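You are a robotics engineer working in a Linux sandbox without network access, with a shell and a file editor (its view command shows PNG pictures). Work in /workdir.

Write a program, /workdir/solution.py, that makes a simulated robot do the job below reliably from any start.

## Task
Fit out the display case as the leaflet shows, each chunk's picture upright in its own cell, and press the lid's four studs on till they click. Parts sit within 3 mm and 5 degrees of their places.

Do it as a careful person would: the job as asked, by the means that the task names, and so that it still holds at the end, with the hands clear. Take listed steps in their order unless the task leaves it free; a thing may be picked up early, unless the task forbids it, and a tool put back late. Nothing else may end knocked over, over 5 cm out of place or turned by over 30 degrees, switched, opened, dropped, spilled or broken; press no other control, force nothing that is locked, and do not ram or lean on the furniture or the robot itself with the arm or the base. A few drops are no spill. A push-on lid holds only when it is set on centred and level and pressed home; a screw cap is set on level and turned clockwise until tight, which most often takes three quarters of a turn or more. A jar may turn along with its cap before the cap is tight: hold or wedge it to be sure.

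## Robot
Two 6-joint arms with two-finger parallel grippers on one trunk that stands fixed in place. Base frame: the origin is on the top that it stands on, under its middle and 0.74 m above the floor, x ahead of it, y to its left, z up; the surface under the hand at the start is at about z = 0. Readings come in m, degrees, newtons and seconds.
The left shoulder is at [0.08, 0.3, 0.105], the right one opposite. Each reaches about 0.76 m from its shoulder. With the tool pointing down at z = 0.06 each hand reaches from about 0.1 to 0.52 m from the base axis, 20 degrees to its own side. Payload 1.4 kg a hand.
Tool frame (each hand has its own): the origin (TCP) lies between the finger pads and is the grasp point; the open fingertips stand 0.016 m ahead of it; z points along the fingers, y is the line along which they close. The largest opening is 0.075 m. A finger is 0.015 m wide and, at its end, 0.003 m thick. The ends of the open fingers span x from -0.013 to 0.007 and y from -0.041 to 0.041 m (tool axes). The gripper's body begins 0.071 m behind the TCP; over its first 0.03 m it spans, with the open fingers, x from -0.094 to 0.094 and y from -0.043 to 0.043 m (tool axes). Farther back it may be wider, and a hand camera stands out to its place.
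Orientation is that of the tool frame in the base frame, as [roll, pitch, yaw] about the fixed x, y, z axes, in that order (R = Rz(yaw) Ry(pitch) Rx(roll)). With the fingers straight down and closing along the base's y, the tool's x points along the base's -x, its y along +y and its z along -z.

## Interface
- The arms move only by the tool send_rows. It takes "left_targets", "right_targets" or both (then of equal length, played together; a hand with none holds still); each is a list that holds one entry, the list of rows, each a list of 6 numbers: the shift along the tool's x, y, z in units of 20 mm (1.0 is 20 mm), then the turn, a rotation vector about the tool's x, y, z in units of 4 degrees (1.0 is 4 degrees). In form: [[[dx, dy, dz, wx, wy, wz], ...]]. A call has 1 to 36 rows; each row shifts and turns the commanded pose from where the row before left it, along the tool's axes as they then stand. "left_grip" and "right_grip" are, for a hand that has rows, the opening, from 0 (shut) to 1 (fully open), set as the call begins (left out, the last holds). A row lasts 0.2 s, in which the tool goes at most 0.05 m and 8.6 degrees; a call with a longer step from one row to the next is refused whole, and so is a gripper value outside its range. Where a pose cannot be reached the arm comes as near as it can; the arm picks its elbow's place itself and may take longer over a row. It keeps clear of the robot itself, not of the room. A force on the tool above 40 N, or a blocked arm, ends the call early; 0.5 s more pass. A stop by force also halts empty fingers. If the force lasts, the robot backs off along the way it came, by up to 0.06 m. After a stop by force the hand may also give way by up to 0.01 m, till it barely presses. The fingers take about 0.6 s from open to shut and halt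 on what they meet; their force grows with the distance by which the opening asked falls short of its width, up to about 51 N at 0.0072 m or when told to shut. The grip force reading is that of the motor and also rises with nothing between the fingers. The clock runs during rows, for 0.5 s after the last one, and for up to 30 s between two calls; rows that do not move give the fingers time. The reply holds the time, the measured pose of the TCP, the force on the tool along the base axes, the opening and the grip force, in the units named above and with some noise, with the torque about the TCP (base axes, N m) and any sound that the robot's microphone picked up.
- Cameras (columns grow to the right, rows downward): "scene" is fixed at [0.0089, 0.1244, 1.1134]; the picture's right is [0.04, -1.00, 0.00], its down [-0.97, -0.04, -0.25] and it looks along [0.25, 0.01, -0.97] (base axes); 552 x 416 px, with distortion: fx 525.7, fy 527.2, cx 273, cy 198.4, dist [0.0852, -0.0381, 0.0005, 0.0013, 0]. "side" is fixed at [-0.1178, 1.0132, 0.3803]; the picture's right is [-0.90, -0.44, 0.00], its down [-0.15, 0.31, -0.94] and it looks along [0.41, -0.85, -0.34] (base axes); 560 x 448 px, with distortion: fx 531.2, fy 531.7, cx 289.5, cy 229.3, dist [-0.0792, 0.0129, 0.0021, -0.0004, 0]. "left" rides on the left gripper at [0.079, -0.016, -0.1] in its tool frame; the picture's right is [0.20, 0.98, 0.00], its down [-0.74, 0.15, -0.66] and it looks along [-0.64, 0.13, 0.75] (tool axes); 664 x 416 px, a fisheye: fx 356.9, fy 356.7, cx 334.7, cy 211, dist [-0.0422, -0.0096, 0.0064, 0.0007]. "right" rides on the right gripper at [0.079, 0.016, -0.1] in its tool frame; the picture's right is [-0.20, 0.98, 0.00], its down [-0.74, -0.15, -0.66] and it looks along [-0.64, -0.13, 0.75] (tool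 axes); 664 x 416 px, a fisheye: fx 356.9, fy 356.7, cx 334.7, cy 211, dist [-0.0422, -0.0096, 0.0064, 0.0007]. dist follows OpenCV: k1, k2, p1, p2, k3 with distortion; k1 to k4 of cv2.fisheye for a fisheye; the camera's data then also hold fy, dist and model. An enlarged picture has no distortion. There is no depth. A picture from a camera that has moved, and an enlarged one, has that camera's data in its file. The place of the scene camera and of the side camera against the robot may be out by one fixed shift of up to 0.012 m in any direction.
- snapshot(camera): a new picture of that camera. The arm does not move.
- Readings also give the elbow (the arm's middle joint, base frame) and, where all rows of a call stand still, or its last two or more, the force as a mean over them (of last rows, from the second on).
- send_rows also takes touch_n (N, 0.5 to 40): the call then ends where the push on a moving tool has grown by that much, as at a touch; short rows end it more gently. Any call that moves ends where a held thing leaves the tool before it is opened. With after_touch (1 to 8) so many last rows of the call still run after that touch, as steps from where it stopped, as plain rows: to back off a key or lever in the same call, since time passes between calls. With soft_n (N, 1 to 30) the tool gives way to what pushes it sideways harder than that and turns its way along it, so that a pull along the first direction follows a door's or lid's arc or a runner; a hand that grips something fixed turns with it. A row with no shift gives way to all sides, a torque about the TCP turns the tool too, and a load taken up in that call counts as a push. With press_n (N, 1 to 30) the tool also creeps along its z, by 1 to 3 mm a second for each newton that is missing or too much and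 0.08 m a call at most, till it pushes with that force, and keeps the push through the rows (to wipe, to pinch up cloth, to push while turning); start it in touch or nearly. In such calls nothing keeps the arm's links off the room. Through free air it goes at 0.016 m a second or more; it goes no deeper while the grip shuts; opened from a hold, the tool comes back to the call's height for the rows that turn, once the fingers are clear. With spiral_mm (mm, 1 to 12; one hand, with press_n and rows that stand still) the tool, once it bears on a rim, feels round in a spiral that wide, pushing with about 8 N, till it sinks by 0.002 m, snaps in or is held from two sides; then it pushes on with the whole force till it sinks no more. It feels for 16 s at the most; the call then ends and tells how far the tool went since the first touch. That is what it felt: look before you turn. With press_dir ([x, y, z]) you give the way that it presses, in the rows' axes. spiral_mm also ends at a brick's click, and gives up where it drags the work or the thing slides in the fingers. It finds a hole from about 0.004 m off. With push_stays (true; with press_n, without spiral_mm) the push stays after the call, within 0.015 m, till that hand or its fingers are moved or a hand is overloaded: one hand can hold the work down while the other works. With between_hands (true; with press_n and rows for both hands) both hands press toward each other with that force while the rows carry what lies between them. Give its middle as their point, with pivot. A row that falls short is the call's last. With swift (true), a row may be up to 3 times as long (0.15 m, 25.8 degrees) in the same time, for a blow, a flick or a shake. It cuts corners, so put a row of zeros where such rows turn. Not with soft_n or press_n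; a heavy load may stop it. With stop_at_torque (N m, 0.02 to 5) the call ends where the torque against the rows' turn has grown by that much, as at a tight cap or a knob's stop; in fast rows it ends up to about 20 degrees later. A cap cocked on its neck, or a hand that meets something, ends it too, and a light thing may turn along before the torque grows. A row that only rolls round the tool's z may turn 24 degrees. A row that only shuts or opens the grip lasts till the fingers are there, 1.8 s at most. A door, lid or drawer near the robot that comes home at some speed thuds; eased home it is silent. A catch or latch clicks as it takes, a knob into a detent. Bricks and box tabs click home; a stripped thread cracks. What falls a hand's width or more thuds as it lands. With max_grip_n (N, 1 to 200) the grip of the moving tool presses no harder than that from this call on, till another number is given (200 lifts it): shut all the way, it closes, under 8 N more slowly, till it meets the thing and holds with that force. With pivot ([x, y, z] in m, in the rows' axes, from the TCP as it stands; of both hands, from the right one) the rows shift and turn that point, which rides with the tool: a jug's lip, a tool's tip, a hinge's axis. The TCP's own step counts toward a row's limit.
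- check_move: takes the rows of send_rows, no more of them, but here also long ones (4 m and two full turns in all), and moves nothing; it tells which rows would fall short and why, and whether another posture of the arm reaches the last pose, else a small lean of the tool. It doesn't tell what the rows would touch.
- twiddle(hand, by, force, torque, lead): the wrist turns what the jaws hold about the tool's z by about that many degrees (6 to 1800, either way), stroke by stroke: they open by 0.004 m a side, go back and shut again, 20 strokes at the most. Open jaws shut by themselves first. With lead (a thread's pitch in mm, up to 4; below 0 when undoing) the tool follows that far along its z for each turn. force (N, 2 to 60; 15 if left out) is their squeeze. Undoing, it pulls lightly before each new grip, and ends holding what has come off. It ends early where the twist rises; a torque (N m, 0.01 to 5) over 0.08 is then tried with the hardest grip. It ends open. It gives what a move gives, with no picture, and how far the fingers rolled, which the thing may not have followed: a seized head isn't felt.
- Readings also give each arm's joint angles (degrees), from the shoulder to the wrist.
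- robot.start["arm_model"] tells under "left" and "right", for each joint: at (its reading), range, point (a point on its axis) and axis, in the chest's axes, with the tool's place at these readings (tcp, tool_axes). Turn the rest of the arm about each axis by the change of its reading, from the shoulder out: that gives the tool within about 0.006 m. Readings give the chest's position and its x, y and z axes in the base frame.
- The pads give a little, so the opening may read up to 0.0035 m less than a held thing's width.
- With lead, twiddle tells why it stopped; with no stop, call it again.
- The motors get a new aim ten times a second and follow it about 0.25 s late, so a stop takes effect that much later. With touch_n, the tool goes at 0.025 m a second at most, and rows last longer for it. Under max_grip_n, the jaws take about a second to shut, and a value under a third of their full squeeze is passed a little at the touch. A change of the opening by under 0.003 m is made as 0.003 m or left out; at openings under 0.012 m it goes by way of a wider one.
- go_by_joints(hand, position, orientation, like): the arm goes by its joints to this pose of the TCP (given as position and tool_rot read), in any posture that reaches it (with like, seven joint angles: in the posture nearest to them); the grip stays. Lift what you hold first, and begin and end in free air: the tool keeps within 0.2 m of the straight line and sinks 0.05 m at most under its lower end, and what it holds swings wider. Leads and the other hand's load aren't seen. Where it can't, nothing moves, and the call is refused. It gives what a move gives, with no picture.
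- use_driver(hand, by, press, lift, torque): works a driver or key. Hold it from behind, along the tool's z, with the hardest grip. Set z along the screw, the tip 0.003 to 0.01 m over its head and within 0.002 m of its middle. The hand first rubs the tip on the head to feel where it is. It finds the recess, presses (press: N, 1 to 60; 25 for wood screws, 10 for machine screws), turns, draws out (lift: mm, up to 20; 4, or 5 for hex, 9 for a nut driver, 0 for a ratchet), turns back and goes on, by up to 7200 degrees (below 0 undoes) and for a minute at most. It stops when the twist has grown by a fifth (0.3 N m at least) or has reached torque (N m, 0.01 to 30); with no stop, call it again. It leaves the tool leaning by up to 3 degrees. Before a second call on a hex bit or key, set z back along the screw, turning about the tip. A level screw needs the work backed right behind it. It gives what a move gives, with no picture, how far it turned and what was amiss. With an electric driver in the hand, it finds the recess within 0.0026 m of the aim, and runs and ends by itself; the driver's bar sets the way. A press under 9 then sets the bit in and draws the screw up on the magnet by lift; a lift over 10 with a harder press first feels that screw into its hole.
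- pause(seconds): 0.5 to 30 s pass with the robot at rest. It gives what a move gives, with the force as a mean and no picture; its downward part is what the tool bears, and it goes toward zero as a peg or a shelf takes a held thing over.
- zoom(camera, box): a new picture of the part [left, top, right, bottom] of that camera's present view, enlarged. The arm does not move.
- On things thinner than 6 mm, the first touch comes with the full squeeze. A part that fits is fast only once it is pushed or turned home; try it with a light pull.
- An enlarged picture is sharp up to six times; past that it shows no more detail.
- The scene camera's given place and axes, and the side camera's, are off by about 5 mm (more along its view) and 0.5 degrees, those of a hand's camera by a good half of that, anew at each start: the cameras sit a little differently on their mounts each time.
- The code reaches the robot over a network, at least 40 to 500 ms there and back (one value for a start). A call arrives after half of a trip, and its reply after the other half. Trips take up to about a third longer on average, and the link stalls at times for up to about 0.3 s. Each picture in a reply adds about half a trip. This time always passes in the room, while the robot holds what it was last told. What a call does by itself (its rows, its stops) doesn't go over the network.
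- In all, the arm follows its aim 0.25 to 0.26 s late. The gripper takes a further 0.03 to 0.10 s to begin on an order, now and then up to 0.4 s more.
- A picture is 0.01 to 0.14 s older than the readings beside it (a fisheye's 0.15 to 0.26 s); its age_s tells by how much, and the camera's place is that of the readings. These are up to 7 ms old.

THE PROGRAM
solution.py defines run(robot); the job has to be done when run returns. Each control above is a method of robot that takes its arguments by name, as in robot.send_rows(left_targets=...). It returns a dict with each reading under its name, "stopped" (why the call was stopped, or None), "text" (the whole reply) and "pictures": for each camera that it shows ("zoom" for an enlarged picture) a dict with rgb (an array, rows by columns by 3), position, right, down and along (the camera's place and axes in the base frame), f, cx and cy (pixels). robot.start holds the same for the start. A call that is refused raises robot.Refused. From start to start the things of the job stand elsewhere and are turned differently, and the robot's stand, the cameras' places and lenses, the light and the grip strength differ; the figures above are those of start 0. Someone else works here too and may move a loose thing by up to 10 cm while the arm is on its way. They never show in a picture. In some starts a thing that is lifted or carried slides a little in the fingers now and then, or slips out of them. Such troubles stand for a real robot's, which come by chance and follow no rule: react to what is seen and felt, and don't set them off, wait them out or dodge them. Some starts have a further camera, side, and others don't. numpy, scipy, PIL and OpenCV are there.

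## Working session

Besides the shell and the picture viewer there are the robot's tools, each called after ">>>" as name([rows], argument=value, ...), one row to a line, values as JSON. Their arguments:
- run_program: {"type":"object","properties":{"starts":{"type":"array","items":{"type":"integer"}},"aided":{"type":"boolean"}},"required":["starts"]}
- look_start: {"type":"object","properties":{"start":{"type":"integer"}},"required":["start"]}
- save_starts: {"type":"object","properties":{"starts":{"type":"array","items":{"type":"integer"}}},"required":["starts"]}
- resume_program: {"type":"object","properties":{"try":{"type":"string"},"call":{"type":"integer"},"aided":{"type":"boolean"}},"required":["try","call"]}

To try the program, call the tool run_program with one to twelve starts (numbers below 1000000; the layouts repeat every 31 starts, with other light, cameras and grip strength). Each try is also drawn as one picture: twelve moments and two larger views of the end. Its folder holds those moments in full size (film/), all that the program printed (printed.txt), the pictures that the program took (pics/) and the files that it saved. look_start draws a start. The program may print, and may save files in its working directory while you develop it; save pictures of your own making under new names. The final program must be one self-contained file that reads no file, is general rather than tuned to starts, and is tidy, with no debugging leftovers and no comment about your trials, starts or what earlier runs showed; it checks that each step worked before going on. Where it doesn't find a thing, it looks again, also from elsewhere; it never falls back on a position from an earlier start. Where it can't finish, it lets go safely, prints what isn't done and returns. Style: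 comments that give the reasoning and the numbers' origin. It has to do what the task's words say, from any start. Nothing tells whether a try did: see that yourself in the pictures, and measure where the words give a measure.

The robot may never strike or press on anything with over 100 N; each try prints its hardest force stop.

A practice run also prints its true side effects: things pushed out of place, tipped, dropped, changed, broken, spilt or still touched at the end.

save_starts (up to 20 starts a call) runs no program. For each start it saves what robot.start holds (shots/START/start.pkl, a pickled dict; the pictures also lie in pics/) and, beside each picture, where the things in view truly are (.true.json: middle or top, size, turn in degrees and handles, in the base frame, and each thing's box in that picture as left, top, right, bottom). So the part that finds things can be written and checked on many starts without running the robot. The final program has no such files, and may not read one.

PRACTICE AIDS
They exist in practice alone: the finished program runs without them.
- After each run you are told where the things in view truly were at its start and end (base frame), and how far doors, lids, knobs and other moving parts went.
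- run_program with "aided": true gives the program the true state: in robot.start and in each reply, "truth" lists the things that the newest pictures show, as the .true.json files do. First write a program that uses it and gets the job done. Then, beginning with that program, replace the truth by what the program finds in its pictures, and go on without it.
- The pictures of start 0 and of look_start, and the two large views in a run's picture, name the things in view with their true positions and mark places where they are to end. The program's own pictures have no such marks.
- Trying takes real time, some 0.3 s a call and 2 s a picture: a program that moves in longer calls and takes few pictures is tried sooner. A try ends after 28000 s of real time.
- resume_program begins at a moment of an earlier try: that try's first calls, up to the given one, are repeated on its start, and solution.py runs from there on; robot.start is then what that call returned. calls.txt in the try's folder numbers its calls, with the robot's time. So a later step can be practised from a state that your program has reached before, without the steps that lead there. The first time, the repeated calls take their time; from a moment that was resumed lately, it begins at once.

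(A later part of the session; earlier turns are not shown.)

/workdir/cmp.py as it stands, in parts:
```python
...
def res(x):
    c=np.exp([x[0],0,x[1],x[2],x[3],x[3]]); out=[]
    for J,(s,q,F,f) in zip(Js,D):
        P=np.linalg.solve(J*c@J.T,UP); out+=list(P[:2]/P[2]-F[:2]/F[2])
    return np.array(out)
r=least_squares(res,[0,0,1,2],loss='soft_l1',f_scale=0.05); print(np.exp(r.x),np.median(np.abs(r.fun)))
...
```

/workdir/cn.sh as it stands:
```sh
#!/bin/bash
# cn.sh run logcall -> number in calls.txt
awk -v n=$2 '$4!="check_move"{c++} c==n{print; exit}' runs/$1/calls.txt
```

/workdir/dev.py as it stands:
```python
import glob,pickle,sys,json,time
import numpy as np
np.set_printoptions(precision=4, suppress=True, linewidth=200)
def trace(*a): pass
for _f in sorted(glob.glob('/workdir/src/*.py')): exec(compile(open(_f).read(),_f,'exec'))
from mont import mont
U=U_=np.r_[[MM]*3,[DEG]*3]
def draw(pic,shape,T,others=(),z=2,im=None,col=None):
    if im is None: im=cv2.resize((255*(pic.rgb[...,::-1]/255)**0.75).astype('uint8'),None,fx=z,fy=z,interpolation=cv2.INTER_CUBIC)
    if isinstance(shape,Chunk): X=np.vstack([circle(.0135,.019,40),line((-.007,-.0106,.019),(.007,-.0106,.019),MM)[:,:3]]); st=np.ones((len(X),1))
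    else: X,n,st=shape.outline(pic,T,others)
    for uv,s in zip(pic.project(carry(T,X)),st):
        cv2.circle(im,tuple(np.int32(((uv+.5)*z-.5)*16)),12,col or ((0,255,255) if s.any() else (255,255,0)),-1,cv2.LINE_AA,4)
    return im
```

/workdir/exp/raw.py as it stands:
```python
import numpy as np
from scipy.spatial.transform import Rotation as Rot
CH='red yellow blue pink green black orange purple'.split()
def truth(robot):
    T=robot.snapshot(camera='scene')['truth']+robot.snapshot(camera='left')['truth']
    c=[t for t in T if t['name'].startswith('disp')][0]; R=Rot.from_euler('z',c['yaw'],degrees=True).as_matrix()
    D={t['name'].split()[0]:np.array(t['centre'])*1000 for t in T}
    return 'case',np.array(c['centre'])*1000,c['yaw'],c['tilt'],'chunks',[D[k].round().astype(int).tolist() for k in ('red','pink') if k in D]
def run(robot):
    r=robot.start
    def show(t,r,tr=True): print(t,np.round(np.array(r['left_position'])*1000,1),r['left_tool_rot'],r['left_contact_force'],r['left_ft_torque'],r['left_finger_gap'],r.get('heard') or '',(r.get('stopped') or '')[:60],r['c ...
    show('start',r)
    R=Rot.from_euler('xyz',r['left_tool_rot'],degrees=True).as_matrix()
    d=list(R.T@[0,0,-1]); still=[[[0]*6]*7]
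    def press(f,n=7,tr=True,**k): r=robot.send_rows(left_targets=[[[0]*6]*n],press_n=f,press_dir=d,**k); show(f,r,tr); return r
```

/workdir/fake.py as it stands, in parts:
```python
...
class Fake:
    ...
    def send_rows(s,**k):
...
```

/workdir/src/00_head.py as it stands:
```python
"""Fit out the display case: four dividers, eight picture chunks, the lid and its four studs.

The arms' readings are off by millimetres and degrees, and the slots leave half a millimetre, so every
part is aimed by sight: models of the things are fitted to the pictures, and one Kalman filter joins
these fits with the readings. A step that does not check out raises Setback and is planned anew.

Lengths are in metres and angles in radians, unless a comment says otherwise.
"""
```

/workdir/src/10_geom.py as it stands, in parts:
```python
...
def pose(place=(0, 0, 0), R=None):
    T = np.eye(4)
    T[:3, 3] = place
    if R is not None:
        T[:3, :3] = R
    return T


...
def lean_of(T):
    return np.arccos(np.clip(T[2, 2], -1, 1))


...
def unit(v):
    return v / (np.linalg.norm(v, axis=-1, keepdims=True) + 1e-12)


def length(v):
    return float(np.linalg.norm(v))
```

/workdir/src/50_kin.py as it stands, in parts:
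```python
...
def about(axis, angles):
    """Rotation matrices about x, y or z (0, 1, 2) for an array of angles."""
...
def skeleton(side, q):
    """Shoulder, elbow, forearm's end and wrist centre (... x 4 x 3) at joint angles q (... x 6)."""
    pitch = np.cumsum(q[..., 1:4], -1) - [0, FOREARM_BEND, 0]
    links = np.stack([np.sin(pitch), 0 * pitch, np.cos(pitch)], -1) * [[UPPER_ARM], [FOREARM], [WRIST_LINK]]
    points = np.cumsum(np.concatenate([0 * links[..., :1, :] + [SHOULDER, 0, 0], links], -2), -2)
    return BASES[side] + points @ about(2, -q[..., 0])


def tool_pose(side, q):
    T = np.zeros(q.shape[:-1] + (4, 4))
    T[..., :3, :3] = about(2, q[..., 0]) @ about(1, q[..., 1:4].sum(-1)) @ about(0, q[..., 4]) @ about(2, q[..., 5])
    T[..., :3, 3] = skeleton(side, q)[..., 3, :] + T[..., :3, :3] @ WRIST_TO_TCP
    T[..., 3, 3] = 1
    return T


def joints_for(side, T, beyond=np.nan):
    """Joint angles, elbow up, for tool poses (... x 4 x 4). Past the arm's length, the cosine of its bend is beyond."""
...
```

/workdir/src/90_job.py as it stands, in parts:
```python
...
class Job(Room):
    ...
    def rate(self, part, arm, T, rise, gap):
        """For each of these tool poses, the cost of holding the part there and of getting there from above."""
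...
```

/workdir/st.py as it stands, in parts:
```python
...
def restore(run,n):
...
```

```bash
cd /workdir && cat >> cmp.py <<'E'
print()
for J,(s,q,F,f) in list(zip(Js,D))[::16]+list(zip(Js,D))[-3:-2]:
    Rz=about(2,-q[0]); out=[]
    for c in np.exp([r.x[0],0,r.x[1],r.x[2],r.x[3],r.x[3]]),[1,1,1,8,8,8],[1,1,1,2,8,8],[1,1,1,8,16,16]:
        d=Rz@(J*c@J.T)[:,2]; out.append((d/d[2])[:2].round(2))
    print(f[5:16],*out,(J*[1,1,1,8,8,8]@J.T)[2,2]/80)
for c in [1,1,1,8,8,8],[1,1,1,2,8,8],[1,1,1,4,8,8],[1,1,1,8,16,16],[1,1,1,16,16,16],[1,1,.5,8,16,16]:
    x=np.log([c[0],c[2],c[3],c[4]]); print(c,np.median(np.abs(res(x).reshape(-1,2)),0))
E
export OMP_NUM_THREADS=1 PYTHONPATH=.:$PYTHONPATH; python3 cmp.py | tail -17
```

```text
033_start47 [ 0.14 -1.2 ] [ 0.41 -0.29] [ 0.38 -0.29] [ 0.38 -0.53] 0.002866262730023335
033_start58 [0.14 1.1 ] [0.4  0.29] [0.32 0.3 ] [0.36 0.53] 0.0036200466999237986
034_start68 [-0.14  0.87] [0.02 0.17] [0.32 0.18] [0.02 0.34] 0.0022542663515615117
036_start74 [0.16 1.05] [0.42 0.27] [0.32 0.27] [0.38 0.5 ] 0.0037509912280867972
037_start83 [ 0.17 -1.18] [ 0.47 -0.3 ] [ 0.37 -0.3 ] [ 0.43 -0.55] 0.0031878828416299146
039_start88 [ 0.13 -1.24] [ 0.42 -0.28] [ 0.43 -0.28] [ 0.39 -0.53] 0.0025233491660001934
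039_start88 [ 0.13 -1.24] [ 0.41 -0.28] [ 0.42 -0.28] [ 0.39 -0.53] 0.002539786076256017
039_start91 [0.17 1.12] [0.44 0.27] [0.37 0.27] [0.41 0.5 ] 0.0031552552153549913
039_start94 [ 0.12 -1.17] [ 0.36 -0.32] [ 0.33 -0.32] [ 0.33 -0.58] 0.003284276016829389
043_start10 [0.15 1.48] [0.49 0.34] [0.49 0.34] [0.45 0.63] 0.0022121812539155888
043_start97 [ 0.1  -1.06] [ 0.35 -0.34] [ 0.28 -0.35] [ 0.3  -0.59] 0.0039941333085240175
[1, 1, 1, 8, 8, 8] [0.0456 0.0356]
[1, 1, 1, 2, 8, 8] [0.2593 0.1593]
[1, 1, 1, 4, 8, 8] [0.1301 0.0819]
[1, 1, 1, 8, 16, 16] [0.0428 0.0364]
[1, 1, 1, 16, 16, 16] [0.0337 0.0256]
[1, 1, 0.5, 8, 16, 16] [0.0346 0.0249]
```

```bash
cd /workdir && cat src/00_head.py src/10_geom.py src/50_kin.py exp/raw.py > solution.py; cat >> solution.py <<'E'
    def dnow(r,c=None):
        R=Rot.from_euler('xyz',r['left_tool_rot'],degrees=True).as_matrix()
        if c is None: return R.T@[0,0,-1]
        q=joints_for('left',pose(r['left_position'],R),beyond=1.0)
        T=tool_pose('left',q+np.vstack([np.zeros(6),1e-5*np.eye(6)]))@[0,0,0.0155,1]; J=((T[1:]-T[0])/1e-5)[:,:3].T
        return -R.T@unit((J*c@J.T)[:,2])
    for c in [1,1,1,8,8,8],[1,1,1,8,16,16],None:
        d=list(dnow(r,c)); print(c)
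        r=press(30,tr=False)
        r=robot.send_rows(left_targets=[[list(np.array(d)*0.05)+[0,0,0]]*12],touch_n=0.5); r['stopped']=None; show('reset',r,False)
        r=robot.send_rows(left_targets=[[list(-dnow(r)*0.2)+[0,0,0]]*4+[[0]*6]*3]); show('up16',r,False)
        d=list(dnow(r)); r=press(4,tr=False)
E
./cn.sh 043_start104 427
```

```text
437 880.3 s send_rows
```

>>> resume_program(try="039_start93", call=483, aided=true)

```text
start 93: the program ran to its end; ended at 1115 s after 14 calls; force stops 0; side effects: case stud0 is still touched; picture: runs/050_start93/film.png
truly, at the start (base frame, m): display case middle [0.363, 0.103, 0.024], turned -176.0 degrees; long divider middle [0.249, 0.432, 0.019], turned -110.0 degrees; short divider middle [0.159, 0.465, 0.019], turned -110.0 degrees; short divider middle [0.189, 0.454, 0.019], turned -110.0 degrees; short divider middle [0.219, 0.443, 0.019], turned -110.0 degrees; red painted chunk middle [0.191, 0.226, 0.01], turned -88.0 degrees; yellow painted chunk middle [0.093, 0.0, 0.01], turned 175.0 degrees; blue painted chunk middle [0.348, -0.129, 0.01], turned 149.0 degrees; pink painted chunk middle [0.434, 0.325, 0.01], turned 30.0 degrees; green painted chunk middle [0.15, -0.174, 0.01], turned 97.0 degrees; black painted chunk middle [0.329, -0.037, 0.01], turned 19.0 degrees; orange painted chunk middle [0.321, -0.21, 0.01], turned -28.0 degrees; purple painted chunk middle [0.228, -0.159, 0.01], turned 4.0 degrees; clear lid middle [0.559, -0.132, 0.012], turned -2.0 degrees; press stud middle [0.098, 0.561, 0.008], turned 155.0 degrees; press stud middle [0.407, 0.451, 0.008], turned -112.0 degrees
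truly, at the end (base frame, m): display case middle [0.364, 0.103, 0.024], turned -177.0 degrees; long divider middle [0.364, 0.103, 0.022], turned -177.0 degrees; short divider middle [0.296, 0.099, 0.022], turned 93.0 degrees; short divider middle [0.432, 0.107, 0.022], turned 93.0 degrees; short divider middle [0.364, 0.103, 0.022], turned 93.0 degrees; red painted chunk middle [0.467, 0.078, 0.018], turned -177.0 degrees; yellow painted chunk middle [0.4, 0.075, 0.018], turned -176.0 degrees; blue painted chunk middle [0.332, 0.07, 0.018], turned -177.0 degrees; pink painted chunk middle [0.263, 0.066, 0.018], turned -177.0 degrees; green painted chunk middle [0.463, 0.14, 0.018], turned -177.0 degrees; black painted chunk middle [0.397, 0.136, 0.018], turned -176.0 degrees; orange painted chunk middle [0.328, 0.132, 0.018], turned -176.0 degrees; purple painted chunk middle [0.262, 0.128, 0.018], turned -176.0 degrees; clear lid middle [0.364, 0.104, 0.048], turned 3.0 degrees; press stud middle [0.507, 0.046, 0.048], turned 128.0 degrees; press stud middle [0.407, 0.451, 0.008], turned -112.0 degrees
start [507.9  52.2  70.6] [-178.5, 22.6, 154.6] [1.4, -0.2, 5.9] [0.0, 0.0, 0.01] 0.0   1091.0 case [364. 103.  24.] -177.0 0 chunks [[466, 78, 18], [263, 66, 18]]
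[1, 1, 1, 8, 8, 8]
30 [505.2  54.4  57.3] [-178.2, 27.5, 154.8] [-6.5, 2.8, 26.6] [0.01, -0.05, 0.02] 0.0   1093.9
reset [510.9  51.1  66.8] [-178.0, 29.8, 154.9] [-4.2, 1.3, 8.7] [-0.01, -0.03, 0.0] 0.0   1095.2
up16 [506.4  53.6  74.9] [-178.2, 27.9, 154.8] [-3.2, 1.5, -0.6] [-0.03, 0.01, -0.01] 0.0   1097.3
4 [505.9  54.1  69. ] [-178.2, 27.9, 154.8] [-3.1, 2.1, 1.7] [-0.01, -0.01, 0.01] 0.0   1099.5
[1, 1, 1, 8, 16, 16]
30 [503.4  56.3  56.5] [-177.8, 33.4, 155.1] [-7.6, 4.4, 24.5] [0.02, -0.04, -0.03] 0.0 snap  1101.7
reset [507.4  53.3  64.9] [-177.6, 35.3, 155.2] [-4.6, 0.5, 7.3] [0.01, -0.02, -0.02] 0.0   1102.8
up16 [503.8  55.   73.3] [-177.7, 33.7, 155.1] [-1.4, 0.6, -1.0] [-0.01, -0.01, 0.02] 0.0   1105.0
4 [504.1  55.4  66.6] [-177.7, 33.9, 155.2] [-2.2, 1.5, 2.3] [0.0, 0.02, -0.03] 0.0   1107.1
None
30 [522.3  45.7  47.5] [-177.2, 39.4, 155.5] [0.9, -0.9, 9.0] [-0.05, 0.07, 0.02] 0.0   1109.3
reset [524.1  44.1  49.1] [-177.0, 40.2, 155.6] [-1.4, 0.4, 0.0] [-0.02, -0.02, 0.0] 0.0   1110.5
up16 [522.   45.3  61.8] [-177.1, 39.4, 155.5] [-0.4, 0.2, -1.3] [0.01, -0.01, -0.02] 0.0   1112.7
4 [524.7  44.   47.4] [-177.0, 40.4, 155.6] [-0.1, 0.3, 2.2] [-0.01, 0.04, -0.03] 0.0   1114.9
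```

```bash
cd /workdir && cat st.py | head -30; sed -n 1,60p src/80_parts.py
```

```text
# restore(run, n) -> job at setback n
from dev import *
import dev
class R: Refused=KeyError
def restore(run,n):
    d=pickle.load(open(f'runs/{run}/state{n}.pkl','rb')); r=R(); r.start=pickle.load(open(f'runs/{run}/over.pkl','rb'))['start']
    job=Job(r); M=job.belief.members
    for m,s in zip(M,d['S']):
        for k,v in s.items(): setattr(m,k,(None if v is None else job.belief if v==-1 else M[v]) if k in('parent','load') else v)
        if 'lie_name' in s: m.lie=getattr(m,s['lie_name']); m.shape=m.lie.shape
    job.belief.cov,job.mat,job.truth=d['cov'],d['mat'],d['truth']; job.regroup(); job.front_known=True
    return job
# ---------------------------------------------------------------- the parts and the ways to hold them

HALF_TURN = standing(0, 0, np.pi)
BOTH_WAYS = [(0, 0), (180, 0)]


def grip_set(yaws, tilts, tip_height, contact=(-0.5, 10.5), offsets=(0,)):
    """Tool poses over the spot where a part lies, and a cost for each; yaws are (degrees, cost) pairs. The hand only ever
    tilts about the line along which it closes, so the pads stay upright. The pads' point contact (x, z in mm) lies over
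    the part's middle, or by an offset nearer the camera; the fingers' lowest corner is at tip_height."""
    grips, costs = [], []
    for (yaw, cost), tilt, offset in itertools.product(yaws, tilts, offsets):
        R = about(1, np.pi - tilt * DEG)
        lowest = min((R @ [x, 0, 15.5])[2] for x in (FINGER_EDGE, -5.5))
        place = np.array([-offset - (R @ [contact[0], 0, contact[1]])[0], 0, tip_height - lowest]) * MM
        grips.append(standing(0, 0, yaw * DEG) @ pose(place, R))
        costs.append(cost + (tilt / 22) ** 2 + abs(abs(offset) - abs(offsets[0])) / 50)
    return np.array(grips), np.array(costs)


def taking_over(held, grips):
    """The cost of each of these grips, on a part that the other hand holds with the grip held, for being near that hand."""
    balls = hand_balls("left", 0.03)
    points = balls[:, :3] @ grips[:, :3, :3].transpose(0, 2, 1) + grips[:, None, :3, 3]
    room = (hand_shape(0.044).clearance(held, points) - balls[:, 3]).min(1)
    return np.where(room > 8 * MM, 2 * np.maximum(1 - room / 0.03, 0), np.inf)


class Lie:
    """A way in which a part may lie: turned by R and showing this shape. grips are tool poses in the part's frame,
    width is the range of what the fingers then close on, and opening what they come with."""

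    def __init__(self, shape, width, opening, grips, costs, R=np.eye(3)):
        self.shape, self.width, self.opening, self.costs, self.T = shape, width, opening, costs, shape.resting(R)
        self.grips = inverse(self.T) @ grips


class Tipped(Lie):
    """A round part on its side (90 degrees) or on its head (180)."""

    def __init__(self, shape, angle, width, opening):
        R, yaws = about(1, angle * DEG), [(yaw, 0) for yaw in range(0, 360, 30 if angle == 180 else 180)]
        tip_height = carry(shape.resting(R), shape.middle)[2] / MM - 6.2
        super().__init__(shape, width, opening, *grip_set(yaws, range(-35, 56, 5), tip_height, (1, 12.5)), R)

    def rolled(self, grip):
        """The hand can tilt over by 75 degrees without meeting the table; let go so, the part topples on to its next face."""
        ways = [self.shape.resting(self.T[:3, :3] @ turn(angle * DEG * grip[:3, 1])) for angle in (-75, 75)]
        return min(ways, key=lambda T: 2 * lean_of(T) - lean_of(T @ grip))

    def can_roll(self, grip):
        T = self.rolled(grip) @ grip
        return -36 < np.arctan2(-T[2, 0], -T[2, 2]) / DEG < 51


class Cornered(Lie):
    """An upright round part in a tight spot, from which a hand that also leans sideways can lift it into the open."""

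    def __init__(self, shape, width, opening):
        plain, costs = grip_set([(yaw, 0) for yaw in range(0, 360, 15)], range(-35, 56, 5), 1.5, (-1, 11))
```

```bash
cd /workdir && cat > th.py <<'E'
from st import *
job=restore('039_start93',1)
for stud in job.studs:
    tools=stud.site.T@stud.seat@stud.upright.grips; print(stud.site.T[:3,3])
    rows=[]
    for arm in job.arms:
        c=job.rate(stud,arm,tools,stud.depth,0); q=joints_for(arm.side,tools)
        for g in np.flatnonzero(np.isfinite(c)):
            T=tool_pose(arm.side,q[g]+np.vstack([np.zeros(6),1e-5*np.eye(6)]))@[0,0,0.0155,1]; J=((T[1:]-T[0])/1e-5)[:,:3].T
            P=np.linalg.solve(J*[1,1,.5,8,16,16]@J.T,UP); w=skeleton(arm.side,q[g])
            rows.append((arm.side=='left',c[g],stud.upright.costs[g],np.hypot(*P[:2])/P[2],np.hypot(*J[2,3:5]),length((w[2]-T[0,:3])[:2]),length((w[3]-T[0,:3])[:2]),q[g][5]/DEG,180-lean_of(tools[g])/DEG))
    rows=np.array(rows); np.set_printoptions(precision=3)
    print(rows[np.argmin(rows[:,1]+3*rows[:,2])]); print(rows[np.argmin(rows[:,1]+rows[:,2]+(rows[:,3]/0.15)**2)]); print(rows[np.argmin(rows[:,1]+rows[:,2]+(rows[:,5]/0.035)**2)])
E
export OMP_NUM_THREADS=1 PYTHONPATH=.:$PYTHONPATH; python3 th.py; grep -n "def skeleton" -A12 src/50_kin.py
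```

```text
[0.2385 0.0285 0.0359]
[  1.      0.      0.      0.133   0.045   0.045   0.045 -39.473   0.179]
[1.    0.    0.052 0.014 0.022 0.022 0.029 0.527 4.98 ]
[ 0.     0.     0.207  0.1    0.     0.     0.013 -1.336  9.858]
[0.516 0.042 0.035]
[ 1.     0.034  1.291  0.381  0.067  0.067  0.036 -2.275 24.89 ]
[ 1.     0.583  1.291  0.351  0.061  0.062  0.036 27.181 24.977]
[  1.      0.168   1.291   0.369   0.065   0.065   0.036 -16.915  24.857]
[0.51  0.173 0.035]
[  1.      0.532   0.207   0.38    0.076   0.076   0.075 107.984   9.834]
[  1.      0.07    0.465   0.174   0.019   0.019   0.003 -32.928  14.823]
[  1.      0.07    0.465   0.174   0.019   0.019   0.003 -32.928  14.823]
[0.231 0.159 0.036]
[ 1.     0.     0.     0.247  0.044  0.044  0.044 96.414  0.179]
[1.    0.016 0.052 0.005 0.022 0.022 0.029 2.436 4.936]
[1.    0.    0.207 0.088 0.    0.    0.013 2.558 9.935]
23:def skeleton(side, q):
24-    """Shoulder, elbow, forearm's end and wrist centre (... x 4 x 3) at joint angles q (... x 6)."""
25-    pitch = np.cumsum(q[..., 1:4], -1) - [0, FOREARM_BEND, 0]
26-    links = np.stack([np.sin(pitch), 0 * pitch, np.cos(pitch)], -1) * [[UPPER_ARM], [FOREARM], [WRIST_LINK]]
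27-    points = np.cumsum(np.concatenate([0 * links[..., :1, :] + [SHOULDER, 0, 0], links], -2), -2)
28-    return BASES[side] + points @ about(2, -q[..., 0])
29-
30-
31-def tool_pose(side, q):
32-    T = np.zeros(q.shape[:-1] + (4, 4))
33-    T[..., :3, :3] = about(2, q[..., 0]) @ about(1, q[..., 1:4].sum(-1)) @ about(0, q[..., 4]) @ about(2, q[..., 5])
34-    T[..., :3, 3] = skeleton(side, q)[..., 3, :] + T[..., :3, :3] @ WRIST_TO_TCP
35-    T[..., 3, 3] = 1
```

```bash
cd /workdir && cp exp/raw.py solution.py; cat >> solution.py <<'E'
    def dnow(r,v=(0,0,-1)): return Rot.from_euler('xyz',r['left_tool_rot'],degrees=True).as_matrix().T@v
    def go(r,v): return robot.send_rows(left_targets=[[list(dnow(r,v)/20/4)+[0,0,0]]*4+[[0]*6]*3])
    r=go(r,[0,0,25]); r=go(r,np.array([-.86,.5,0])*9); show('at',r,False)
    d=list(dnow(r)); r=press(4,tr=False); r=press(4,tr=False)
    for f in 15,18,21,24,27,30:
        r=press(f,tr=False)
E
```

```text
(no output)
```

>>> resume_program(try="039_start93", call=483, aided=true)

```text
start 93: the program ran to its end; ended at 1114 s after 12 calls; force stops 0; side effects: case stud0 is still touched; picture: runs/051_start93/film.png
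truly, at the start (base frame, m): display case middle [0.363, 0.103, 0.024], turned -176.0 degrees; long divider middle [0.249, 0.432, 0.019], turned -110.0 degrees; short divider middle [0.159, 0.465, 0.019], turned -110.0 degrees; short divider middle [0.189, 0.454, 0.019], turned -110.0 degrees; short divider middle [0.219, 0.443, 0.019], turned -110.0 degrees; red painted chunk middle [0.191, 0.226, 0.01], turned -88.0 degrees; yellow painted chunk middle [0.093, 0.0, 0.01], turned 175.0 degrees; blue painted chunk middle [0.348, -0.129, 0.01], turned 149.0 degrees; pink painted chunk middle [0.434, 0.325, 0.01], turned 30.0 degrees; green painted chunk middle [0.15, -0.174, 0.01], turned 97.0 degrees; black painted chunk middle [0.329, -0.037, 0.01], turned 19.0 degrees; orange painted chunk middle [0.321, -0.21, 0.01], turned -28.0 degrees; purple painted chunk middle [0.228, -0.159, 0.01], turned 4.0 degrees; clear lid middle [0.559, -0.132, 0.012], turned -2.0 degrees; press stud middle [0.098, 0.561, 0.008], turned 155.0 degrees; press stud middle [0.407, 0.451, 0.008], turned -112.0 degrees
truly, at the end (base frame, m): display case middle [0.365, 0.103, 0.024], turned -177.0 degrees; long divider middle [0.365, 0.103, 0.022], turned -177.0 degrees; short divider middle [0.297, 0.099, 0.022], turned 93.0 degrees; short divider middle [0.433, 0.107, 0.022], turned 93.0 degrees; short divider middle [0.365, 0.103, 0.022], turned 93.0 degrees; red painted chunk middle [0.467, 0.077, 0.017], turned -177.0 degrees; yellow painted chunk middle [0.4, 0.075, 0.018], turned -176.0 degrees; blue painted chunk middle [0.333, 0.07, 0.018], turned -177.0 degrees; pink painted chunk middle [0.264, 0.066, 0.018], turned -177.0 degrees; green painted chunk middle [0.464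, 0.139, 0.018], turned -177.0 degrees; black painted chunk middle [0.397, 0.135, 0.018], turned -176.0 degrees; orange painted chunk middle [0.329, 0.132, 0.018], turned -176.0 degrees; purple painted chunk middle [0.262, 0.128, 0.018], turned -176.0 degrees; clear lid middle [0.365, 0.103, 0.048], turned 3.0 degrees; press stud middle [0.507, 0.046, 0.048], turned 128.0 degrees; press stud middle [0.407, 0.451, 0.008], turned -112.0 degrees
start [507.9  52.2  70.6] [-178.5, 22.6, 154.6] [1.4, -0.2, 5.9] [0.0, 0.0, 0.01] 0.0   1091.0 case [364. 103.  24.] -177.0 0 chunks [[466, 78, 18], [263, 66, 18]]
at [500.2  57.   91.9] [-178.6, 22.1, 154.6] [1.9, -1.3, 1.1] [-0.01, 0.01, -0.01] 0.0   1096.1
4 [499.8  57.   75.8] [-178.6, 22.1, 154.6] [1.3, -1.0, 0.6] [-0.01, 0.03, -0.01] 0.0   1098.2
4 [500.1  56.6  68.2] [-178.5, 22.4, 154.6] [-2.0, 1.0, 3.9] [0.01, 0.0, -0.02] 0.0   1100.4
15 [499.6  57.   66.2] [-178.5, 23.0, 154.6] [-2.0, 1.7, 14.5] [0.0, -0.01, -0.02] 0.0   1102.6
18 [499.5  56.6  65.6] [-178.5, 23.1, 154.6] [-4.0, 1.4, 17.2] [-0.01, -0.04, 0.0] 0.0   1104.8
21 [499.7  57.2  64.8] [-178.5, 23.4, 154.7] [-5.9, 2.4, 21.4] [-0.01, -0.04, -0.02] 0.0   1107.0
24 [499.2  56.9  62.6] [-178.4, 23.5, 154.6] [-7.3, 4.0, 25.1] [-0.01, -0.09, 0.01] 0.0 snap  1109.1
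27 [499.5  57.6  59.6] [-178.4, 23.4, 154.7] [-7.7, 4.6, 24.9] [-0.01, -0.08, 0.0] 0.0   1111.3
30 [498.2  58.5  55.2] [-178.4, 23.2, 154.7] [-8.9, 5.0, 30.2] [-0.04, -0.11, -0.01] 0.0   1113.4
```

```bash
cd /workdir && ls && wc -l src/* && cat build.sh
```

```text
__pycache__
batch.py
build.sh
c1.py
c2.py
c3.py
c4.py
c5.py
cal1.py
cal2.py
cal3.py
cal4.py
cal5.py
cal6.py
cal7.py
cal8.py
cal9.py
calib.py
cmp.py
cn.sh
crop.py
dev.py
ed.py
ev.sh
exp
f0.py
f1.py
f2.py
f3.py
f4.py
fake.py
fits.py
g1.py
g2.py
g3.py
jolt.py
jolt2.py
k1.py
k2.py
k3.py
k4.py
k5.py
k6.py
k7.py
k8.py
k9.py
lg.sh
m1.py
m2.py
mont.py
ortho.py
pics
q.py
q2.py
q3.py
q4.py
q5.py
q6.py
q7.py
q8.py
q9.py
refit.py
reg.pkl
reg.py
resume.json
runs
shots
sm.sh
sol_e5_039.py
solution.py
src
src_bak24
src_bak32
src_bak39
st.py
start0
studfit.py
t1.py
t2.py
t3.py
t4.py
t5.py
t6.py
t7.py
t8.py
t9.py
tab.py
th.py
v
why.py
     9 src/00_head.py
   105 src/10_geom.py
    83 src/20_picture.py
   216 src/30_shapes.py
   273 src/40_models.py
   170 src/45_find.py
    55 src/50_kin.py
    70 src/55_hand.py
    89 src/60_belief.py
   202 src/65_arm.py
   453 src/70_room.py
   226 src/80_parts.py
   741 src/90_job.py
  2692 total
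#!/bin/bash
# build.sh final | exp-name
cd /workdir
if [ "$1" = final ]; then cat src/*.py | grep -v '^ *trace(' > ${2:-solution.py}; python -m py_compile ${2:-solution.py}
else cat src/*.py exp/trace.py exp/$1.py > solution.py; python -m py_compile solution.py; fi
```

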